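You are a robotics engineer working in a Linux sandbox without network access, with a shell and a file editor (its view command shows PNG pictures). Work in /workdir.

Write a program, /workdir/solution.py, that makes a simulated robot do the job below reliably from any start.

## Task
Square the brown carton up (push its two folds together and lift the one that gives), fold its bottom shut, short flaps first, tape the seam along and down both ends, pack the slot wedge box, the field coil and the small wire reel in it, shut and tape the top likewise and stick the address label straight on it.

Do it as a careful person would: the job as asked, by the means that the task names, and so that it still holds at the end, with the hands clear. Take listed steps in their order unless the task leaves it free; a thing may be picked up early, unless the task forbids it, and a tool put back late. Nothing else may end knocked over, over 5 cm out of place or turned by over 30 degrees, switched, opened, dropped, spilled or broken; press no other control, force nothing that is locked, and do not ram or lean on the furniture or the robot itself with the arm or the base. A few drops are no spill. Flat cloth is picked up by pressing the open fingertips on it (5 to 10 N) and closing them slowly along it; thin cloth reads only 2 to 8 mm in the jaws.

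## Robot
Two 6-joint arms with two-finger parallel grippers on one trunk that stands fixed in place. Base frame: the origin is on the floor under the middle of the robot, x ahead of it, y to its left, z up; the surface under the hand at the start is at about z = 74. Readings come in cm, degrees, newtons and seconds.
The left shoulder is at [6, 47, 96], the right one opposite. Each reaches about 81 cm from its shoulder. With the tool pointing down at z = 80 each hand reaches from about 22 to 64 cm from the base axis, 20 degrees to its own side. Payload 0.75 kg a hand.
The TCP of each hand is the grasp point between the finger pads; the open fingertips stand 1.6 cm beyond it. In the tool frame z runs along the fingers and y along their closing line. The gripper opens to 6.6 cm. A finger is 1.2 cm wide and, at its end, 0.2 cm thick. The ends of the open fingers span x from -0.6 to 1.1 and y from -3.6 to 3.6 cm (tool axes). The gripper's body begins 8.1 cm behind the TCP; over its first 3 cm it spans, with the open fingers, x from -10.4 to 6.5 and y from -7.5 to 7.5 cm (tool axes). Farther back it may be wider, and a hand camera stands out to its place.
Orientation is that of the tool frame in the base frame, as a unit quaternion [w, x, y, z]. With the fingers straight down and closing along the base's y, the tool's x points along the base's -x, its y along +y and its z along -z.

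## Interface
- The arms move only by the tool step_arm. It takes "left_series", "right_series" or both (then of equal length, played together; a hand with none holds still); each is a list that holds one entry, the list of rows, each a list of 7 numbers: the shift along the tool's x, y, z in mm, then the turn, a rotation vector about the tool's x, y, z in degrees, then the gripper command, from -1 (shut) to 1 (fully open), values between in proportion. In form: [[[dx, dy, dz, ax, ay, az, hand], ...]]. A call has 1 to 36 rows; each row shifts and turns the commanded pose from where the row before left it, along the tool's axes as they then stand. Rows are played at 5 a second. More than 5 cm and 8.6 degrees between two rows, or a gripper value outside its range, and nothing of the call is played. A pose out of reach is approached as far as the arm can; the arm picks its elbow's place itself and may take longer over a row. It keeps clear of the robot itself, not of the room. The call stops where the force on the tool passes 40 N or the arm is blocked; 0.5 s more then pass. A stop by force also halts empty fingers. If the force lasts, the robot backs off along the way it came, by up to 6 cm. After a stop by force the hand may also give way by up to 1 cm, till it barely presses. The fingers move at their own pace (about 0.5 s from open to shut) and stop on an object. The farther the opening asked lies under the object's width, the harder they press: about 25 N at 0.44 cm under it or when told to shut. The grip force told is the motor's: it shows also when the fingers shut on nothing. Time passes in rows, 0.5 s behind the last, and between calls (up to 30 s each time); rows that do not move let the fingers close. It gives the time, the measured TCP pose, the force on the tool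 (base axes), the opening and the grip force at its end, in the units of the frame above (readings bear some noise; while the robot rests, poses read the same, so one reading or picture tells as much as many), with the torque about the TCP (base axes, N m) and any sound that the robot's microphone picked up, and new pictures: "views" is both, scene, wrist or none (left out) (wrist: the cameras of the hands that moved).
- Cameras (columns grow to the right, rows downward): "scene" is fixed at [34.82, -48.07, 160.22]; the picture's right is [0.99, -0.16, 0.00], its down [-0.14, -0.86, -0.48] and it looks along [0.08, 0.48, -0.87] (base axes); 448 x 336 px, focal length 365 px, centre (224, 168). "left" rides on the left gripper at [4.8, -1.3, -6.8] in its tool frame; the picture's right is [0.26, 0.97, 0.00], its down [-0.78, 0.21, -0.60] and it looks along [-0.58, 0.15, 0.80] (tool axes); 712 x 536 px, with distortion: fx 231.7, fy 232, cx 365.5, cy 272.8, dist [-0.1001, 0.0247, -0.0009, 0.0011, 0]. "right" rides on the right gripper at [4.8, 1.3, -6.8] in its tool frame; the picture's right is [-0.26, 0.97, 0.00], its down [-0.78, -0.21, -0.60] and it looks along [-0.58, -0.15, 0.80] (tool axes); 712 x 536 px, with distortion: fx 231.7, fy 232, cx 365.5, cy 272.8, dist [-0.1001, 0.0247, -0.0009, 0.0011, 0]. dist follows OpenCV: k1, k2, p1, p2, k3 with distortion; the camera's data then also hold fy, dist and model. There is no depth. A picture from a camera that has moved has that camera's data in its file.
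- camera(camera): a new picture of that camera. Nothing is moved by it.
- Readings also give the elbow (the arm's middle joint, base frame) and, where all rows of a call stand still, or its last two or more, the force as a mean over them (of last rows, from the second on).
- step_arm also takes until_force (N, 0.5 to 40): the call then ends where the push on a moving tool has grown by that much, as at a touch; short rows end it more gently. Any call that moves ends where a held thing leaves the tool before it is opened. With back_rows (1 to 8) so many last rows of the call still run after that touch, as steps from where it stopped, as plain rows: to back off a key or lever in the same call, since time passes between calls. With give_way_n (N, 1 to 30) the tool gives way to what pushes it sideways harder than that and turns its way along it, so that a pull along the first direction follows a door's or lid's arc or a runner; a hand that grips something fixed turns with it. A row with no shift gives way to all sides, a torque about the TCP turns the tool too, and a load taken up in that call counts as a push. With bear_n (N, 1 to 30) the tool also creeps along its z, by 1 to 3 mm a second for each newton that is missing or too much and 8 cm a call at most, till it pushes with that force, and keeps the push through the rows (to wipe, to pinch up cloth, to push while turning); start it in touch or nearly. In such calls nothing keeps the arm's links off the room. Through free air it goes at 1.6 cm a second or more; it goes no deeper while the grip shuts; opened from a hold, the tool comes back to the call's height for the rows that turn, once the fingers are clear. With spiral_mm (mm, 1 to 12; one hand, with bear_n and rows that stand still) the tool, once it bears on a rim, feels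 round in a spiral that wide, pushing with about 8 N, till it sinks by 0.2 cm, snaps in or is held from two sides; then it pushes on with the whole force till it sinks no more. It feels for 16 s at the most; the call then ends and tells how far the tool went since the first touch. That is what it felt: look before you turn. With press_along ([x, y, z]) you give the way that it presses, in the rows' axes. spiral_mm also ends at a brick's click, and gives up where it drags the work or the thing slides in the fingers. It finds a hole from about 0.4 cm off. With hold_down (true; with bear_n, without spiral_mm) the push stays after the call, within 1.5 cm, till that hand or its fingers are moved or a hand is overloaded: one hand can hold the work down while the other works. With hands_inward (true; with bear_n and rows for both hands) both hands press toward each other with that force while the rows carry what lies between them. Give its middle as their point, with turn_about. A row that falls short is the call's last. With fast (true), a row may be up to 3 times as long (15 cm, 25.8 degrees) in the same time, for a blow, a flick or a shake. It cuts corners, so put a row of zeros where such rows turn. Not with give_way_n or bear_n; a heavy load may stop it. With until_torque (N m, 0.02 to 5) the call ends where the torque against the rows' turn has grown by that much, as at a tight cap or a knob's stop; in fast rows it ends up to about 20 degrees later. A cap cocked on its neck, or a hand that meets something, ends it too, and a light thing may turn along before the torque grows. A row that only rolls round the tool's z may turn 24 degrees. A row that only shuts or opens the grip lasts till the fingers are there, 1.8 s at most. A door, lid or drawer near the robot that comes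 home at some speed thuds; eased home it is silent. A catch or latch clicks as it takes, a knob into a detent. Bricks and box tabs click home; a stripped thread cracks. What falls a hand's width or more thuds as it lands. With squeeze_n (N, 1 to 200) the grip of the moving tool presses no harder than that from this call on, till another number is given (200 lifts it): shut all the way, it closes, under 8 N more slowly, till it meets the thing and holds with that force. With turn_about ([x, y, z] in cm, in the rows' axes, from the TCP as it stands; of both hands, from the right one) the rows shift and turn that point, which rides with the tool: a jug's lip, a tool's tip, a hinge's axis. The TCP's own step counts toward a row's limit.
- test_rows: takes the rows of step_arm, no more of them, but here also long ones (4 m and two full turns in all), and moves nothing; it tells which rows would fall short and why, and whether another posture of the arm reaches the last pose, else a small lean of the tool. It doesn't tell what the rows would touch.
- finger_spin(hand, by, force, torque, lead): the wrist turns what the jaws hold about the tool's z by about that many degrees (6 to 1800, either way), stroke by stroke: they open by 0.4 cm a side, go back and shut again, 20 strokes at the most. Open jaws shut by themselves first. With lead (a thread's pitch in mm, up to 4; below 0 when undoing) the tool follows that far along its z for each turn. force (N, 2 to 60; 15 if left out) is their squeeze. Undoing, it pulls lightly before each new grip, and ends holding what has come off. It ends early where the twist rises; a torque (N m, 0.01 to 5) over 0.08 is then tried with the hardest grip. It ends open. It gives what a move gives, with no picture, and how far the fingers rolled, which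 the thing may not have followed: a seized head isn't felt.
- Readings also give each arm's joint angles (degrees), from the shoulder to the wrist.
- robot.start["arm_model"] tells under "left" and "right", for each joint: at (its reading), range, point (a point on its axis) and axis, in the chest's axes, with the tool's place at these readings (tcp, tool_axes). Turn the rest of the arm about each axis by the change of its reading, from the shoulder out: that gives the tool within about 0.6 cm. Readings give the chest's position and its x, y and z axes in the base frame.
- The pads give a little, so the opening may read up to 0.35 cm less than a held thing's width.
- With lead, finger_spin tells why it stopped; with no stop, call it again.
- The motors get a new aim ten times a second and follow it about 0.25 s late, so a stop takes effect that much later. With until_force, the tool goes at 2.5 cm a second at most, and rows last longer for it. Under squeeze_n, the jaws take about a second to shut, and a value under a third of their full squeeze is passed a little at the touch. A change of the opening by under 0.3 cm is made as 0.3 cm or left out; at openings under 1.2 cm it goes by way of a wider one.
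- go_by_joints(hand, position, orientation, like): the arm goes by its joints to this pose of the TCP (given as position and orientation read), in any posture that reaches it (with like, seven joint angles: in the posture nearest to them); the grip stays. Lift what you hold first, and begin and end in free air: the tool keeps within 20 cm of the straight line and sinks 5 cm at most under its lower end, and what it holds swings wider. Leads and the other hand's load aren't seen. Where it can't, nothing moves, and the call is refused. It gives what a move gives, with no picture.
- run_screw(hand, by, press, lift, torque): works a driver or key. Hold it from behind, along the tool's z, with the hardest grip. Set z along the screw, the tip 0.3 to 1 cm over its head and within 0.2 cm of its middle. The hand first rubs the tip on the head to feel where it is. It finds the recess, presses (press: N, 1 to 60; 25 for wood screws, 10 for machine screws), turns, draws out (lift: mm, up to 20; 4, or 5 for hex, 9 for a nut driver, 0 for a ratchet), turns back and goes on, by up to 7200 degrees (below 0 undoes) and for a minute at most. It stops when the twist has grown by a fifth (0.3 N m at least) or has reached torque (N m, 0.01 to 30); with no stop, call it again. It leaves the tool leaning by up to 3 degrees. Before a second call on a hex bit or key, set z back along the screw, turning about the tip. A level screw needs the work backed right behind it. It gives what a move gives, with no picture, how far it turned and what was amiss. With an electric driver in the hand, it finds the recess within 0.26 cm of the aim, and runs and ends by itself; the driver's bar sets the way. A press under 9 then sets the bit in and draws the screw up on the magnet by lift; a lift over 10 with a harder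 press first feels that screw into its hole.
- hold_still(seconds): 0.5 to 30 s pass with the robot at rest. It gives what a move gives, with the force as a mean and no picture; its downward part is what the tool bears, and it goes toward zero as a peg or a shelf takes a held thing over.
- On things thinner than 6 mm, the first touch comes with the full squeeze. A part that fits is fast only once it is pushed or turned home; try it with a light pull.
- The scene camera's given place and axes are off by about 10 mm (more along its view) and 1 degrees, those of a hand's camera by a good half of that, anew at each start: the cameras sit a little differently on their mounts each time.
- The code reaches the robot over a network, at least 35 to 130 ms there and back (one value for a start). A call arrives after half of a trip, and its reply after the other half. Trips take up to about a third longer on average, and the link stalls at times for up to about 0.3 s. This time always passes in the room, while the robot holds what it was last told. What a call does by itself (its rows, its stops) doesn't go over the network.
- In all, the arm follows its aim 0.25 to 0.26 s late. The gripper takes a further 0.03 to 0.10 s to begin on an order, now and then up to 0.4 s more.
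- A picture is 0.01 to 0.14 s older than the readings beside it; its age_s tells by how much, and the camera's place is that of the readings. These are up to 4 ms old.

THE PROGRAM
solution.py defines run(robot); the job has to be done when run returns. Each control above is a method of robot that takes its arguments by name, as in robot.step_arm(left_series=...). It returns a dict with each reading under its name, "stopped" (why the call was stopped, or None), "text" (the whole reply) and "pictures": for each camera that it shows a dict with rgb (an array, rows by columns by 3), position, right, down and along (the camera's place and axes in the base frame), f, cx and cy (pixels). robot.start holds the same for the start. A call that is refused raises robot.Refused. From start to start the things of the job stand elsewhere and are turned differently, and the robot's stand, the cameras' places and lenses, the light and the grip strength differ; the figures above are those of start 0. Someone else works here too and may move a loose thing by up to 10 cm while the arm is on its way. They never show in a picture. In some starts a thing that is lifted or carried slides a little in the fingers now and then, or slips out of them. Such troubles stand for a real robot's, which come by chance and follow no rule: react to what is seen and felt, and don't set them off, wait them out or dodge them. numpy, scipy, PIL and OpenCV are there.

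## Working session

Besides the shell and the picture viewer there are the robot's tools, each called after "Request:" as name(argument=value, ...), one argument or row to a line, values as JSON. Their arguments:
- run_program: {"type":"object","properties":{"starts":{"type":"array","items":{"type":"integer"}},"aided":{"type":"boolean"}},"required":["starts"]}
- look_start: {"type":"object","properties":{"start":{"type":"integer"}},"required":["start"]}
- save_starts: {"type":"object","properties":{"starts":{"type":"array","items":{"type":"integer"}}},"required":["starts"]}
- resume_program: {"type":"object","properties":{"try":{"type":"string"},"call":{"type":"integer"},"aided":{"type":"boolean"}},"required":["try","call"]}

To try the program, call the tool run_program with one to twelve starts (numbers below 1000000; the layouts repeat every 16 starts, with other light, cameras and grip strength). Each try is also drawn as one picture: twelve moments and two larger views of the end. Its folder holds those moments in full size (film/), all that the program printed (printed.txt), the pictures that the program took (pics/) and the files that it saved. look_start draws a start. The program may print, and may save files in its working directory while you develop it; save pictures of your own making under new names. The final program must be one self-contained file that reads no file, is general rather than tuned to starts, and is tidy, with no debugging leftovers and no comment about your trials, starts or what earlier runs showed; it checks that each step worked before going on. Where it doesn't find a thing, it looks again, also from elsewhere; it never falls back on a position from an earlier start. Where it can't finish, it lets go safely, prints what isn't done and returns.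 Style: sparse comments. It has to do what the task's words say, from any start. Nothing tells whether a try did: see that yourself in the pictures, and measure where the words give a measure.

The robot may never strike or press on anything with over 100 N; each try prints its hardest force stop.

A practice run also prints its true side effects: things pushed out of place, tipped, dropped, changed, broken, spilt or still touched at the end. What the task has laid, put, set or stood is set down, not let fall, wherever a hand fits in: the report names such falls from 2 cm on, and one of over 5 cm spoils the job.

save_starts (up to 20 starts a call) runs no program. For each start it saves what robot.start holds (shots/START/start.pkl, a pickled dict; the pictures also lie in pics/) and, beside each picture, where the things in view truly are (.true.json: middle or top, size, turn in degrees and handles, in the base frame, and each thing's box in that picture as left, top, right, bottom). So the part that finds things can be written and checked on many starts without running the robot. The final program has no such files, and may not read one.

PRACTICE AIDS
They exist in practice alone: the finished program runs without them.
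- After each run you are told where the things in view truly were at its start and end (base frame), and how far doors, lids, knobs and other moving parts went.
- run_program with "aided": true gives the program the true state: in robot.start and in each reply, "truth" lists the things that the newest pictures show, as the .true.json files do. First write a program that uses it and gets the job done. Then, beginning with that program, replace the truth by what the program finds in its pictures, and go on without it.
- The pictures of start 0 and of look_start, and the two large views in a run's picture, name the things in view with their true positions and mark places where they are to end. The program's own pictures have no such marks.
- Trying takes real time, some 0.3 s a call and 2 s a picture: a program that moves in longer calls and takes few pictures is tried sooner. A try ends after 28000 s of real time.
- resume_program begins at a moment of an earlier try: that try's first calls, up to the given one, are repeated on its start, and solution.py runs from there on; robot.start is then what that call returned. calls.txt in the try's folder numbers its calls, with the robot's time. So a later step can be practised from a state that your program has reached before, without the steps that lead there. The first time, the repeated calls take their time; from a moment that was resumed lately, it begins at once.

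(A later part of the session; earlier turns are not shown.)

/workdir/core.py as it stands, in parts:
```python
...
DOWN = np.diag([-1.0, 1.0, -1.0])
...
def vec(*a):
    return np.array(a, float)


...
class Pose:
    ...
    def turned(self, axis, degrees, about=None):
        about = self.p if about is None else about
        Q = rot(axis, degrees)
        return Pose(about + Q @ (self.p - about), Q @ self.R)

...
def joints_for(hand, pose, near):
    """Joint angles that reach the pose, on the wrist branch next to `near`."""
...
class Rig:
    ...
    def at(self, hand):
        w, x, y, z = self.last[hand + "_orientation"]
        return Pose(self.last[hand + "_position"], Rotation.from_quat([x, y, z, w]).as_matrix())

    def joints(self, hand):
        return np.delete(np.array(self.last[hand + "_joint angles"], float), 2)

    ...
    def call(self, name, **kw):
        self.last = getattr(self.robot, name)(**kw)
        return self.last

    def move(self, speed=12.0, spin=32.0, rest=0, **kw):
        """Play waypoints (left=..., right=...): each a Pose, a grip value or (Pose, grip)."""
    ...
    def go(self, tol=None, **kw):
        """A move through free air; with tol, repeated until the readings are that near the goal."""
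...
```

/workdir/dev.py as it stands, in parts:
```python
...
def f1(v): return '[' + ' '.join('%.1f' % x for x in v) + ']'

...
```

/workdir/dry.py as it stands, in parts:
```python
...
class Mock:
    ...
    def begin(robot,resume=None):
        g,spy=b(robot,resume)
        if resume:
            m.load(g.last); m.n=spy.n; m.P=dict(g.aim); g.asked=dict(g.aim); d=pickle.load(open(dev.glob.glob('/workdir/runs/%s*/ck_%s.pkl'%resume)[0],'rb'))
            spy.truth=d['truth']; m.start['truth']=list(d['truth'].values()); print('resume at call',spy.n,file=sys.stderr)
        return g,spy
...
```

```bash
cd /workdir; cat > exp.py <<'EOF'
from dev import *
def tipat(p,R,off=(0,0,1.6)): return Pose(p-R@vec(*off),R)
def run(robot):
    g,spy=begin(robot)
    spy.quiet=True; log=[]
    R=tipat(vec(42,-48,75),DOWN); L=tipat(vec(29,26,75),DOWN)
    g.go(left=(Pose([35,28,100],DOWN),-1.),right=(Pose([40,-45,100],DOWN),-1.),speed=18)
    g.go(right=R,tol=.1)
    def rec(tag):
        r=g.call('hold_still',seconds=0.6); h='right'
        qa=joints_for(h,g.asked[h],g.joints(h)); q=g.joints(h)
        log.append(dict(qa=qa,r=r)); print(tag,'dq',f1(qa-q),'F',r['right_mean force'],r['right_wrist_torque'],f1(g.at(h).p))
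    rec('free')
    g.move(right=R-1.7*Z,speed=2); rec('down'); A=g.aim['right']
    for d in (Y*2,Y*4,-Y*2,-Y*4,-Y*6,0*Y,X*1,-X*1,0*X):
        g.move(right=A+d,speed=3); rec(f1(d))
    for ax,a in ((X,5),(X,-5),(Y,5),(Y,-5),(Z,8),(Z,-8)):
        g.move(right=A.turned(ax,a,A@vec(0,0,1.6)),speed=3); rec(f1(ax*a))
    pickle.dump(log,open('k.pkl','wb'))
EOF
python3 dry.py 8
```

```text
Traceback (most recent call last):
  File "/workdir/dry.py", line 56, in <module>
    with contextlib.redirect_stdout(io.StringIO() if len(sys.argv)<3 else sys.stdout): exp.run(m)
                                                                                       ~~~~~~~^^^
  File "/workdir/exp.py", line 13, in run
    rec('free')
    ~~~^^^^^^^^
  File "/workdir/exp.py", line 12, in rec
    log.append(dict(qa=qa,r=r)); print(tag,'dq',f1(qa-q),'F',r['right_mean force'],r['right_wrist_torque'],f1(g.at(h).p))
                                                             ~^^^^^^^^^^^^^^^^^^^^
KeyError: 'right_mean force'
```

Request:
run_program(
  starts=[8],
  aided=true,
)

```text
start 8: the program ran to its end; ended at 47 s after 38 calls; force stops 1, the hardest at 40 N; side effects: none; picture: runs/013_start8/film.png
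truly, at the start (base frame, cm): brown carton middle [46.4, 6.7, 74.2], turned -86.0 degrees; slot wedge box middle [42.7, 32.4, 76.1], turned -86.0 degrees; brown carton inside top [42.0, 6.4, 81.8], turned -86.0 degrees; field coil middle [51.3, 37.8, 76.2], turned -86.0 degrees; small wire reel middle [52.0, 28.0, 76.5], turned -86.0 degrees; address label middle [35.3, -33.2, 81.5], turned -82.0 degrees; packing board middle [47.5, 32.7, 74.3], turned -86.0 degrees; brown carton back bottom flap middle [38.6, -8.8, 75.1], turned to 0.0 degrees (shut 90.0, open 0.0); brown carton back wall middle [47.5, -8.2, 75.1], turned to 178.0 degrees (shut 90.0, open 0.0); brown carton front bottom flap middle [37.6, 6.1, 74.2], turned to 0.0 degrees (shut 90.0, open 0.0); brown carton left bottom flap middle [37.8, 9.2, 74.8], turned to 0.0 degrees (shut 90.0, open 0.0); brown carton left wall middle [46.2, 9.8, 74.8], turned to 2.0 degrees (shut 90.0, open 0.0); label feeder middle [38.6, -32.7, 77.7], turned -82.0 degrees; brown carton back top flap middle [56.4, -7.6, 75.1], turned to 0.0 degrees (shut 90.0, open 0.0); brown carton left top flap middle [54.7, 10.4, 74.8], turned to 0.0 degrees (shut 90.0, open 0.0); brown carton front top flap middle [55.3, 7.4, 74.2], turned to 0.0 degrees (shut 90.0, open 0.0)
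truly, at the end (base frame, cm): brown carton middle [46.4, 6.7, 74.2], turned -86.0 degrees; slot wedge box middle [42.7, 32.4, 76.1], turned -86.0 degrees; brown carton inside top [42.0, 6.4, 81.8], turned -86.0 degrees; field coil middle [51.3, 37.8, 76.2], turned -86.0 degrees; small wire reel middle [52.0, 28.0, 76.5], turned -86.0 degrees; address label middle [35.3, -33.2, 81.5], turned -82.0 degrees; label feeder middle [38.6, -32.7, 77.7], turned -82.0 degrees; blue tape gun middle [56.9, -39.2, 76.9], turned 92.0 degrees; packing board middle [47.5, 32.7, 74.3], turned -86.0 degrees; brown carton left bottom flap middle [37.8, 9.2, 74.8], turned to 0.0 degrees (shut 90.0, open 0.0); brown carton left wall middle [46.2, 9.8, 74.8], turned to 2.0 degrees (shut 90.0, open 0.0); brown carton front bottom flap middle [37.6, 6.1, 74.2], turned to 0.0 degrees (shut 90.0, open 0.0); brown carton left top flap middle [54.7, 10.4, 74.8], turned to 0.0 degrees (shut 90.0, open 0.0); brown carton front top flap middle [55.3, 7.4, 74.2], turned to 0.0 degrees (shut 90.0, open 0.0); brown carton back bottom flap middle [38.6, -8.8, 75.1], turned to 0.0 degrees (shut 90.0, open 0.0); brown carton back wall middle [47.5, -8.2, 75.1], turned to 178.0 degrees (shut 90.0, open 0.0)
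truly, parts that move: brown carton back bottom flap turns from 90 (shut) to 0 (open) degrees: 0 at the start, 0 to 0 on the way, 0 at the end; brown carton back wall turns from 90 (shut) to 0 (open) degrees: 178 at the start, 178 to 178 on the way, 178 at the end; brown carton front bottom flap turns from 90 (shut) to 0 (open) degrees: 0 at the start, 0 to 0 on the way, 0 at the end; brown carton left bottom flap turns from 90 (shut) to 0 (open) degrees: 0 at the start, 0 to 0 on the way, 0 at the end; brown carton left wall turns from 90 (shut) to 0 (open) degrees: 2 at the start, 2 to 2 on the way, 2 at the end; brown carton back top flap turns from 90 (shut) to 0 (open) degrees: 0 at the start, 0 to 0 on the way, 0 at the end; brown carton left top flap turns from 90 (shut) to 0 (open) degrees: 0 at the start, 0 to 0 on the way, 0 at the end; brown carton front top flap turns from 90 (shut) to 0 (open) degrees: 0 at the start, 0 to 0 on the way, 0 at the end
free dq [-0.1 -0.9 -0.9 0.2 -0.0 0.1] F [-3.75, 0.03, -4.59] [-0.04, -0.31, 0.1] [42.0 -48.1 76.6]
down dq [0.4 0.8 -0.2 -0.2 -1.4 0.5] F [-7.23, -0.5, 25.17] [0.01, 0.63, -0.02] [42.0 -48.1 75.5]
[0.0 2.0 0.0] dq [3.3 0.9 -0.2 0.7 -1.4 1.6] F [-9.07, -10.38, 26.75] [-0.01, 0.58, 0.03] [42.0 -48.1 75.5]
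[0.0 4.0 0.0] dq [5.9 0.8 -0.7 2.0 -1.7 1.3] F [-11.74, -20.44, 25.91] [-0.27, 0.8, 0.1] [42.0 -48.1 75.5]
[-0.0 -2.0 -0.0] dq [-2.9 0.9 -0.9 -1.3 -1.0 -0.2] F [-16.91, 11.04, 20.45] [0.01, -0.18, 0.0] [42.1 -48.1 75.5]
[-0.0 -4.0 -0.0] dq [-5.9 0.9 -1.2 -1.9 -0.8 -1.3] F [-19.93, 21.74, 24.41] [0.2, -0.29, -0.07] [42.1 -48.0 75.5]
#17 mv t=23.9 | R[42.3 -48.4 75.6] F[-2.6 1.1 0.6] T[-0.07 -0.24 0.08] w0.0 stopped in row 3 (right hand): the force on the tool passed its limit at 40 N (the readings are from after the stop); the commanded pose is now the measured one
[-0.0 -6.0 -0.0] dq [-0.2 -0.1 -0.9 -0.1 0.1 -0.2] F [-2.5, -0.13, 1.12] [-0.08, -0.18, 0.06] [42.3 -48.3 75.6]
[0.0 0.0 0.0] dq [0.7 1.1 -0.2 0.3 -0.1 -0.1] F [4.91, -3.98, 18.5] [0.01, 0.55, 0.05] [42.2 -48.4 75.6]
[1.0 0.0 0.0] dq [0.6 1.2 -1.8 0.1 -1.3 -0.0] F [-22.47, -2.52, 25.21] [-0.04, 0.01, 0.16] [42.3 -48.3 75.5]
[-1.0 -0.0 -0.0] dq [0.1 -0.1 -0.1 0.0 0.6 -0.1] F [13.74, -2.28, 0.53] [-0.02, 0.3, 0.08] [41.6 -48.1 75.6]
[0.0 0.0 0.0] dq [0.1 1.3 -1.8 0.1 -0.3 -0.2] F [-17.82, -1.43, 23.4] [0.02, 0.05, 0.03] [41.7 -48.0 75.5]
[5.0 0.0 0.0] dq [-0.0 1.2 -1.4 0.1 -0.5 -0.1] F [-16.91, -0.08, 26.22] [-0.19, 0.06, 0.1] [41.9 -48.1 75.6]
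[-5.0 -0.0 -0.0] dq [0.3 0.6 -0.9 -0.2 -0.6 0.0] F [-9.45, -1.86, 17.7] [0.08, 0.07, -0.09] [41.5 -48.0 75.5]
[0.0 5.0 0.0] dq [-0.3 1.3 -1.7 -0.0 -0.3 -0.2] F [-17.98, 0.77, 22.74] [-0.04, -0.23, 0.12] [41.8 -47.9 75.5]
[-0.0 -5.0 -0.0] dq [0.3 0.2 -0.8 0.2 -0.9 -0.4] F [-1.79, -2.06, 14.85] [-0.08, 0.65, 0.1] [41.6 -48.2 75.6]
[0.0 0.0 8.0] dq [-0.1 1.2 -1.6 -0.1 -0.4 -0.9] F [-17.28, 0.21, 23.86] [0.09, -0.02, -0.15] [41.7 -47.9 75.5]
[-0.0 -0.0 -8.0] dq [0.2 1.2 -1.4 -0.1 -0.7 1.0] F [-13.07, -1.32, 26.54] [-0.04, 0.45, 0.23] [41.7 -48.1 75.5]
```

```bash
cd /workdir && ls && cat core.py
```

```text
__pycache__
core.py
dev.py
dry.py
exp.py
mont.py
pics
runs
shots
solution.py
start0
tmp
import numpy as np
import cv2
from scipy.spatial.transform import Rotation

HANDS = ("left", "right")
X, Y, Z = np.eye(3)
DOWN = np.diag([-1.0, 1.0, -1.0])


class Failed(Exception):
    pass


# ---------------------------------------------------------------- geometry

def vec(*a):
    return np.array(a, float)


def unit(v):
    v = np.asarray(v, float)
    return v / np.linalg.norm(v)


def rot(axis, degrees):
    return Rotation.from_rotvec(unit(axis) * degrees, degrees=True).as_matrix()


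def rotvec(R):
    return Rotation.from_matrix(R).as_rotvec(degrees=True)


def from_rotvec(v):
    return Rotation.from_rotvec(v, degrees=True).as_matrix()


def heading(v):
    return np.degrees(np.arctan2(v[1], v[0]))


def wrap(a, period=360.0):
    return (a + period / 2) % period - period / 2


def tool(z, y):
    """Tool axes with the fingers along z, closing as nearly as possible along y."""
    z = unit(z)
    y = unit(y - z * np.dot(y, z))
    return np.column_stack([np.cross(y, z), y, z])


class Pose:
    def __init__(self, p=(0, 0, 0), R=np.eye(3)):
        self.p, self.R = np.array(p, float), np.array(R, float)

    def __matmul__(self, o):
        if isinstance(o, Pose):
            return Pose(self.p + self.R @ o.p, self.R @ o.R)
        return self.p + np.asarray(o, float) @ self.R.T

    def __add__(self, shift):
        return Pose(self.p + shift, self.R)

    def __sub__(self, shift):
        return Pose(self.p - shift, self.R)

    def inv(self):
        return Pose(-self.R.T @ self.p, self.R.T)

    def back(self, cm):
        return self + self.R[:, 2] * -cm

    def turned(self, axis, degrees, about=None):
        about = self.p if about is None else about
        Q = rot(axis, degrees)
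        return Pose(about + Q @ (self.p - about), Q @ self.R)

    def toward(self, o, t):
        return Pose(self.p + t * (o.p - self.p), self.R @ from_rotvec(t * rotvec(self.R.T @ o.R)))

    def gap(self, o):
        return np.linalg.norm(o.p - self.p), np.linalg.norm(rotvec(self.R.T @ o.R))


# ---------------------------------------------------------------- arms

UPPER, UPPER_BEND, FORE, HAND_LEN = 30.59, 11.2, 30.0, 20.0
LIMITS = np.array([[-175, 175], [-104, 70], [2, 178], [-175, 175], [-105, 126], [-175, 175]], float)


def side(hand):
    return 1 if hand == "left" else -1


def shoulder(hand):
    return vec(6, 47 * side(hand), 96)


def joints_for(hand, pose, near):
    """Joint angles that reach the pose, on the wrist branch next to `near`."""
    s = -side(hand)
    w = pose.p - HAND_LEN * pose.R[:, 2] - shoulder(hand)
    d = np.linalg.norm(w)
    if d > UPPER + FORE - 0.05:
        return None
    az = heading(w)
    slope = np.degrees(np.arctan2(np.hypot(w[0], w[1]), w[2]))
    a = np.degrees(np.arccos(np.clip((UPPER ** 2 + d * d - FORE ** 2) / (2 * UPPER * d), -1, 1)))
    b = np.degrees(np.arccos(np.clip((FORE ** 2 + d * d - UPPER ** 2) / (2 * FORE * d), -1, 1)))
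    q2 = slope - a - UPPER_BEND
    M = (rot(Z, az) @ rot(Y, slope + b)).T @ pose.R
    bend = np.degrees(np.arccos(np.clip(M[2, 2], -1, 1)))
    r1, r2 = heading(M[:, 2]), np.degrees(np.arctan2(M[2, 1], -M[2, 0]))
    both = [vec(s * az, q2, slope + b - q2, wrap(s * r1 + k), m * bend, wrap(s * r2 + k))
            for k, m in ((0, 1), (180, -1))]
    for q in both:
        q[[3, 5]] = near[[3, 5]] + wrap(q[[3, 5]] - near[[3, 5]])
    return min(both, key=lambda q: np.abs(q - near)[3:].sum())


def arm_frames(hand, q):
    """Tool pose, and each joint's axis and a point on it."""
    s = -side(hand)
    R1 = rot(Z, s * q[0])
    elbow = shoulder(hand) + UPPER * (R1 @ rot(Y, q[1] + UPPER_BEND))[:, 2]
    R3 = R1 @ rot(Y, q[1] + q[2])
    wrist = elbow + FORE * R3[:, 2]
    R5 = R3 @ rot(Z, s * q[3]) @ rot(Y, q[4])
    axes = np.array([s * Z, R1[:, 1], R1[:, 1], s * R3[:, 2], R5[:, 1], s * R5[:, 2]])
    points = np.array([shoulder(hand), shoulder(hand), elbow, wrist, wrist, wrist])
    return Pose(wrist + HAND_LEN * R5[:, 2], R5 @ rot(Z, s * q[5])), axes, points


def joint_room(q):
    return -99.0 if q is None else float(np.minimum(q - LIMITS[:, 0], LIMITS[:, 1] - q).min())


def grip_for(width):
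    return float(np.clip(width / 3.3 - 1, -1, 1))


STICTION = vec(0.17, 0.62, 0.45, 0.17, 0.15, 0.13)
SAG = vec(0, 0.020, 0.023, 0.04, 0.035, 0.03)


def command_for(hand, q, drift):
    """The pose to ask for so that the soft joints, moving the ways in `drift`, come to rest at q."""
    pose, axes, points = arm_frames(hand, q)
    lever = np.einsum("ij,ij->i", axes, np.cross(pose @ vec(-1.5, 0, -11) - points, -Z))
    return arm_frames(hand, q + STICTION * drift - SAG * lever)[0]


class Rig:
    """Turns wanted poses (aim) into rows, making up for the joints' sag and friction."""

    def __init__(self, robot):
        self.robot = robot
        self.last = robot.start
        self.grip = {h: 1.0 for h in HANDS}
        self.drift = {h: np.zeros(6) for h in HANDS}
        self.aim = {h: self.at(h) for h in HANDS}
        self.asked = {h: command_for(h, self.joints(h), 0) for h in HANDS}

    def at(self, hand):
        w, x, y, z = self.last[hand + "_orientation"]
        return Pose(self.last[hand + "_position"], Rotation.from_quat([x, y, z, w]).as_matrix())

    def joints(self, hand):
        return np.delete(np.array(self.last[hand + "_joint angles"], float), 2)

    def width(self, hand):
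        return self.last[hand + "_gripper_width"]

    def force(self, hand):
        return np.array(self.last[hand + "_wrist_force"], float)

    def lag(self, hand):
        return self.aim[hand].p - self.at(hand).p

    def call(self, name, **kw):
        self.last = getattr(self.robot, name)(**kw)
        return self.last

    def move(self, speed=12.0, spin=32.0, rest=0, **kw):
        """Play waypoints (left=..., right=...): each a Pose, a grip value or (Pose, grip)."""
        ways = {h: kw.pop(h) for h in HANDS if h in kw}
        ways = {h: w if isinstance(w, list) else [w] for h, w in ways.items() if w is not None}
        now = {h: (self.aim[h], self.grip[h]) for h in ways}
        steps = {h: [] for h in ways}
        for i in range(max(map(len, ways.values()))):
            goal, n = {}, 1
            for h, w in ways.items():
                item = w[min(i, len(w) - 1)]
                if isinstance(item, Pose):
                    item = (item, now[h][1])
                elif not isinstance(item, tuple):
                    item = (now[h][0], item)
                goal[h] = item
                cm, deg = now[h][0].gap(item[0])
                n = max(n, int(np.ceil(max(cm * 5 / speed, deg * 5 / spin) - 1e-6)))
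            for h in ways:
                steps[h] += [(now[h][0].toward(goal[h][0], (k + 1) / n), goal[h][1]) for k in range(n)]
            now = goal
        rows = {h: self.compensate(h, steps[h] + [now[h]] * rest) for h in ways}
        total = len(next(iter(rows.values())))
        size = int(np.ceil(total / np.ceil(total / 36)))
        for i in range(0, total, size):
            if not self.play({h: r[i:i + size] for h, r in rows.items()}, **kw):
                return False
        return True

    def compensate(self, hand, steps):
        q = joints_for(hand, self.aim[hand], self.joints(hand))
        q = self.joints(hand) if q is None else q
        drift, asked, out = self.drift[hand], self.asked[hand], []
        for pose, grip in steps:
            new = joints_for(hand, pose, q)
            if joint_room(new) < 0:
                raise Failed(f"the {hand} hand cannot reach {np.round(pose.p)}")
            drift = np.clip(drift + (new - q) / 0.12, -1, 1)
            q, want = new, command_for(hand, new, drift)
            cm, deg = asked.gap(want)
            asked = asked.toward(want, 1 / max(1, cm / 4.95, deg / 8.5))
            out.append((asked, grip, pose, drift))
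        return out

    def play(self, rows, **kw):
        for h, chunk in rows.items():
            poses = [self.asked[h]] + [row[0] for row in chunk]
            shifts = [a.inv() @ b for a, b in zip(poses, poses[1:])]
            kw[h + "_series"] = [[[float(v) for v in (*(10 * d.p), *rotvec(d.R), row[1])]
                                  for d, row in zip(shifts, chunk)]]
        reply = self.call("step_arm", views="none", **kw)
        cut = bool(reply["stopped"]) or "commanded pose" in reply["text"]
        for h, chunk in rows.items():
            self.asked[h], self.grip[h], self.aim[h], self.drift[h] = chunk[-1]
            if cut:
                self.aim[h] = self.at(h)
                self.asked[h] = command_for(h, self.joints(h), self.drift[h])
        return not cut

    def learn(self, *hands, gain=0.8):
        """In free air: take what is left of the error into the idea of the commanded pose."""
        for h in hands:
            q = joints_for(h, self.at(h), self.joints(h))
            if q is not None:
                self.asked[h] = self.asked[h].toward(command_for(h, q, self.drift[h]), gain)
                self.aim[h] = self.at(h)

    def go(self, tol=None, **kw):
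        """A move through free air; with tol, repeated until the readings are that near the goal."""
        hands = [h for h in HANDS if kw.get(h) is not None]
        done = self.move(**kw)
        goals = {h: self.aim[h] for h in hands}
        self.learn(*hands)
        for _ in range(3 if tol and done else 0):
            off = {h: g for h, g in goals.items()
                   if self.at(h).gap(g)[0] > tol or self.at(h).gap(g)[1] > 5 * tol}
            if not off:
                break
            self.move(**off)
            self.learn(*off)
        return done

    def picture(self, camera):
        return View(self.robot.camera(camera=camera)["pictures"][camera])


# ---------------------------------------------------------------- cameras

class View:
    """One picture with its lens and place."""

    def __init__(self, pic):
        self.rgb = np.asarray(pic["rgb"])
        U, _, V = np.linalg.svd(np.column_stack([pic["right"], pic["down"], pic["along"]]))
        self.pose = Pose(pic["position"], U @ V)
        self.K = np.array([[pic["f"], 0, pic["cx"]], [0, pic.get("fy", pic["f"]), pic["cy"]], [0, 0, 1.0]])
        self.dist = np.array(pic.get("dist", np.zeros(5)), float)

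    def project(self, points):
        c = self.pose.inv() @ points
        depth = np.maximum(c[..., 2], 1e-3)
        x, y = c[..., 0] / depth, c[..., 1] / depth
        k1, k2, p1, p2, k3 = self.dist
        r = np.minimum(x * x + y * y, 9.0)
        s = 1 + r * (k1 + r * (k2 + r * k3))
        xd = x * s + 2 * p1 * x * y + p2 * (r + 2 * x * x)
        yd = y * s + p1 * (r + 2 * y * y) + 2 * p2 * x * y
        return np.stack([self.K[0, 2] + self.K[0, 0] * xd, self.K[1, 2] + self.K[1, 1] * yd], -1)

    def rays(self, pixels):
        pixels = np.asarray(pixels, float)
        xy = cv2.undistortPointsIter(pixels.reshape(-1, 1, 2), self.K, self.dist, None, None,
                                     (cv2.TERM_CRITERIA_COUNT, 25, 0)).reshape(-1, 2)
        d = np.column_stack([xy, np.ones(len(xy))]) @ self.pose.R.T
        return (d / np.linalg.norm(d, axis=1, keepdims=True)).reshape(pixels.shape[:-1] + (3,))

    def on_level(self, pixels, z):
        d = self.rays(pixels)
        return self.pose.p + d * ((z - self.pose.p[2]) / d[..., 2:])

    def sample(self, points, image=None):
        uv = np.clip(self.project(points), -1e4, 1e4).astype(np.float32)
        return cv2.remap(self.rgb if image is None else image, uv[..., 0], uv[..., 1], cv2.INTER_LINEAR)
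```

```bash
cd /workdir && cat dev.py && cat exp.py && cat dry.py && cat mont.py
```

```text
"""Development harness: logging, checkpoints."""
import sys, os, pickle, time, glob
sys.path.insert(0, '/workdir')
import numpy as np
from core import *
np.set_printoptions(precision=1, suppress=True, linewidth=200)
STD = ('stops so far','clock','left_','right_','chest','right joints','left joints')
def f1(v): return '[' + ' '.join('%.1f' % x for x in v) + ']'

class Spy:
    def __init__(s, robot, n0=0):
        s._r = robot; s.n = n0; s.start = robot.start; s.Refused = robot.Refused; s.rig = None; s.truth = {}
        s.quiet = False; s.npic = 0; s.log = []
        s._truth(robot.start)
    def _truth(s, r):
        s.fresh = {t['name'].replace('brown carton ', ''): t for t in r.get('truth', [])}
        s.truth.update(s.fresh)
    def __getattr__(s, name):
        fn = getattr(s._r, name)
        def w(**kw):
            r = fn(**kw); s.n += 1
            s.reads = {**s.__dict__.get('reads', {}), **{k: v for k, v in r.items() if k not in ('pictures', 'text')}}
            if r.get('pictures'):
                s._truth(r)
                for c, p in r['pictures'].items():
                    pickle.dump(dict(pic=p, read=s.reads), open('p%03d_%s.pkl' % (s.n, c), 'wb'))
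            hs = [h for h in HANDS if h + '_series' in kw or kw.get('hand') == h]
            extra = [l for l in r['text'].split('\n') if not l.startswith(STD)]
            out = '#%d %s t=%s' % (s.n, name.replace('step_arm', 'mv'), r.get('clock'))
            if name == 'camera': out += ' ' + kw['camera']; extra = []
            for h in hs:
                out += ' | %s%s F%s T%s w%.1f' % (h[0].upper(), f1(r[h + '_position']), f1(r[h + '_wrist_force']), '[%.2f %.2f %.2f]' % tuple(r[h + '_wrist_torque']), r[h + '_gripper_width'])
            extra = [e[:230] for e in extra if not e.startswith('pictures')]
            if not s.quiet or extra: print(out, *extra, flush=True)
            return r
        return w
    def angles(s):
        return ' '.join('%s=%.4g' % (''.join(w[0] if i else w[:2] for i, w in enumerate(k.split())), t['now']) for k, t in sorted(s.fresh.items()) if 'now' in t) + ' | ' + ' '.join('%s %s yaw %.0f tilt %.0f' % (k[-6:], f1(t['centre']), t['yaw'], t['tilt']) for k, t in s.fresh.items() if k in ('brown carton', 'blue tape gun'))

def begin(robot, resume=None):
    """resume=(run folder prefix, checkpoint name)"""
    if resume is None:
        spy = Spy(robot); rig = Rig(spy); rig.mem = {}
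    else:
        d = pickle.load(open(glob.glob('/workdir/runs/%s*/ck_%s.pkl' % resume)[0], 'rb'))
        spy = Spy(robot, d['n']); rig = Rig.__new__(Rig); rig.__dict__.update(d['rig']); rig.robot = spy
        spy.truth = {**d['truth'], **spy.truth}
    return rig, spy

def ck(rig, name):
    d = {k: v for k, v in rig.__dict__.items() if k != 'robot'}
    d['last'] = {k: v for k, v in d['last'].items() if k != 'pictures'}
    pickle.dump(dict(n=rig.robot.n, rig=d, truth=rig.robot.truth), open('ck_%s.pkl' % name, 'wb'))
    print('== checkpoint', name, 'call', rig.robot.n, flush=True)

def err(rig, h):
    a, m = rig.aim[h], rig.at(h)
    return '%s err %s %s q %s' % (h, f1(m.p - a.p), f1(rotvec(m.R @ a.R.T)), np.round(rig.joints(h)))

def look(rig, *cams):
    for c in cams or ('scene',): rig.picture(c)
    print('   ', rig.robot.angles(), flush=True)

def loadpic(run, n):
    f = glob.glob('/workdir/runs/%03d_*/p%03d_*.pkl' % (run, n))[0]
    d = pickle.load(open(f, 'rb')); return View(d['pic']), d['read']
def readpose(r, h):
    w, x, y, z = r[h + '_orientation']; return Pose(r[h + '_position'], Rotation.from_quat([x, y, z, w]).as_matrix())
def plane(view, o, a, b, ra, rb, sc, gamma=1, step=2):
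    """picture resampled on the plane o + a*s + b*t, with a grid"""
    S, T = np.meshgrid(np.arange(ra[0], ra[1], 1 / sc), np.arange(rb[0], rb[1], 1 / sc))
    im = view.sample(o + S[..., None] * a + T[..., None] * b)
    im = np.ascontiguousarray((255 * (im / 255.) ** gamma).astype(np.uint8))
    ov = im.copy()
    for s in range(int(np.ceil(ra[0] / step)) * step, int(ra[1]), step):
        x = int((s - ra[0]) * sc); cv2.line(ov, (x, 0), (x, 9999), (0, 255, 0), 1); cv2.putText(im, str(s), (x + 2, 12), 0, .4, (255, 255, 0))
    for t in range(int(np.ceil(rb[0] / step)) * step, int(rb[1]), step):
        y = int((t - rb[0]) * sc); cv2.line(ov, (0, y), (9999, y), (0, 255, 0), 1); cv2.putText(im, str(t), (0, y - 2), 0, .4, (255, 255, 0))
    return np.where(ov.sum(2, keepdims=True) == 255, (im * .7 + ov * .3), im).astype(np.uint8)
def show(ims, cols=None, name='a'):
    cols = cols or len(ims); h = max(i.shape[0] for i in ims); w = max(i.shape[1] for i in ims)
    G = np.zeros((h * ((len(ims) + cols - 1) // cols), w * cols, 3), np.uint8)
    for k, i in enumerate(ims): G[h * (k // cols):h * (k // cols) + i.shape[0], w * (k % cols):w * (k % cols) + i.shape[1]] = i if i.ndim == 3 else i[..., None]
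    cv2.imwrite('/workdir/tmp/%s.png' % name, G[..., ::-1])
from dev import *
def tipat(p,R,off=(0,0,1.6)): return Pose(p-R@vec(*off),R)
def run(robot):
    g,spy=begin(robot)
    spy.quiet=True; log=[]
    R=tipat(vec(42,-48,75),DOWN); L=tipat(vec(29,26,75),DOWN)
    g.go(left=(Pose([35,28,100],DOWN),-1.),right=(Pose([40,-45,100],DOWN),-1.),speed=18)
    g.go(right=R,tol=.1)
    def rec(tag):
        r=g.call('hold_still',seconds=0.6); h='right'
        qa=joints_for(h,g.asked[h],g.joints(h)); q=g.joints(h)
        log.append(dict(qa=qa,r=r)); print(tag,'dq',f1(qa-q),'F',r['right_mean force'],r['right_wrist_torque'],f1(g.at(h).p))
    rec('free')
    g.move(right=R-1.7*Z,speed=2); rec('down'); A=g.aim['right']
    for d in (Y*2,Y*4,-Y*2,-Y*4,-Y*6,0*Y,X*1,-X*1,0*X):
        g.move(right=A+d,speed=3); rec(f1(d))
    for ax,a in ((X,5),(X,-5),(Y,5),(Y,-5),(Z,8),(Z,-8)):
        g.move(right=A.turned(ax,a,A@vec(0,0,1.6)),speed=3); rec(f1(ax*a))
    pickle.dump(log,open('k.pkl','wb'))
"""Offline dry run of exp.py on ideal kinematics: python3 dry.py START"""
import sys, os, json, pickle, io, contextlib, traceback
sys.path.insert(0,'/workdir')
import dev, core
from core import *
class Mock:
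    class Refused(Exception): pass
    def __init__(s,i):
        s.start=pickle.load(open(f'/workdir/shots/{i}/start.pkl','rb')); T={}
        for c in ('scene','left','right'):
            for t in json.load(open(f'/workdir/shots/{i}/pics/000_{c}.true.json'))['things']: T[t['name']]=t
        s.start['truth']=list(T.values()); s.r=dict(s.start); s.r['text']=''; s.pics=s.r.pop('pictures'); s.n=0; s.rows=0
        s.load(s.start)
    def load(s,r):
        s.r.update({k:v for k,v in r.items() if k not in('pictures','text')}); s.P={};s.q={}
        for h in HANDS:
            w,x,y,z=r[h+'_orientation']; s.P[h]=Pose(r[h+'_position'],Rotation.from_quat([x,y,z,w]).as_matrix()); s.q[h]=np.delete(r[h+'_joint angles'],2)
    def out(s):
        s.n+=1; s.r['stopped']=None
        for h in HANDS:
            x,y,z,w=Rotation.from_matrix(s.P[h].R).as_quat(); s.r[h+'_position']=list(s.P[h].p); s.r[h+'_orientation']=[w,x,y,z]; s.r[h+'_joint angles']=list(np.insert(s.q[h],2,0))
        return dict(s.r)
    def step_arm(s,**kw):
        for h in HANDS:
            worst=(99,); jump=0
            for row in kw.get(h+'_series',[[]])[0]:
                assert np.linalg.norm(row[:3])<=50.01 and np.linalg.norm(row[3:6])<=8.6
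                s.P[h]=s.P[h]@Pose(vec(*row[:3])/10,from_rotvec(row[3:6])); q=joints_for(h,s.P[h],s.q[h]); m=joint_room(q)
                if m<worst[0]: worst=(m,s.P[h].p,q)
                if q is not None: jump=max(jump,abs(q-s.q[h]).max()); s.q[h]=q
                s.r[h+'_gripper_width']=3.3*(row[6]+1)
            if worst[0]<4 or jump>22 or s.q[h][1]<-12: print('DRY call',s.n+1,h,'room/pos/q',*worst,'jump %.0f'%jump,file=sys.stderr)
        s.rows+=max(len(kw.get(h+'_series',[[]])[0]) for h in HANDS)
        return s.out()
    def go_by_joints(s,hand,position,orientation,like=None):
        w,x,y,z=orientation; s.P[hand]=Pose(position,Rotation.from_quat([x,y,z,w]).as_matrix())
        q=joints_for(hand,s.P[hand],s.q[hand] if like is None else np.delete(like,2))
        if joint_room(q)<3: print('DRY jump',hand,q,file=sys.stderr)
        if q is not None: s.q[hand]=q
        return s.out()
    def hold_still(s,**kw): return s.out()
    def test_rows(s,**kw): return s.out()
    def camera(s,camera): s.n+=1; return dict(text='',pictures={camera:s.pics[camera]},truth=s.start['truth'])
if __name__=='__main__':
    os.makedirs('/workdir/tmp/dry',exist_ok=True); os.chdir('/workdir/tmp/dry')
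    core.STICTION*=0; core.SAG*=0
    m=Mock(int(sys.argv[1])); b=dev.begin
    def begin(robot,resume=None):
        g,spy=b(robot,resume)
        if resume:
            m.load(g.last); m.n=spy.n; m.P=dict(g.aim); g.asked=dict(g.aim); d=pickle.load(open(dev.glob.glob('/workdir/runs/%s*/ck_%s.pkl'%resume)[0],'rb'))
            spy.truth=d['truth']; m.start['truth']=list(d['truth'].values()); print('resume at call',spy.n,file=sys.stderr)
        return g,spy
    dev.begin=begin
    import exp
    with contextlib.redirect_stdout(io.StringIO() if len(sys.argv)<3 else sys.stdout): exp.run(m)
    print('dry ok: calls',m.n,'rows',m.rows)
import sys,glob,pickle
from PIL import Image, ImageDraw
# usage: mont.py run cols scale [call numbers | a-b]  -> tmp/a.png (wrist pictures are turned upright)
run=glob.glob('/workdir/runs/%03d_*'%int(sys.argv[1]))[0]; cols,sc=int(sys.argv[2]),float(sys.argv[3]); ims=[]
fs=sorted(glob.glob(run+'/p[0-9]*.pkl'),key=lambda f:int(f.split('/')[-1][1:].split('_')[0]))
num=lambda f:int(f.split('/')[-1][1:].split('_')[0])
sel=[]
for a in sys.argv[4:]:
    if a.isalpha(): sel=[f for f in (sel or fs) if a in f.split('/')[-1]]; continue
    lo,hi=(a.split('-')*2)[:2] if '-' in a else (a,a)
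    sel+=[f for f in fs if int(lo)<=num(f)<=int(hi)]
for f in sel or fs:
    im=Image.fromarray(pickle.load(open(f,'rb'))['pic']['rgb'])
    if 'scene' not in f: im=im.rotate(180)
    im=im.resize((int(712*sc),int(536*sc)),Image.LANCZOS)
    ImageDraw.Draw(im).text((3,3),f.split('/')[-1][1:-4],fill=(255,255,0),font_size=16); ims.append(im)
w=max(i.width for i in ims);h=max(i.height for i in ims)
G=Image.new('RGB',(w*cols,h*((len(ims)+cols-1)//cols)))
for k,i in enumerate(ims): G.paste(i,(w*(k%cols),h*(k//cols)))
G.save('/workdir/tmp/a.png')
```

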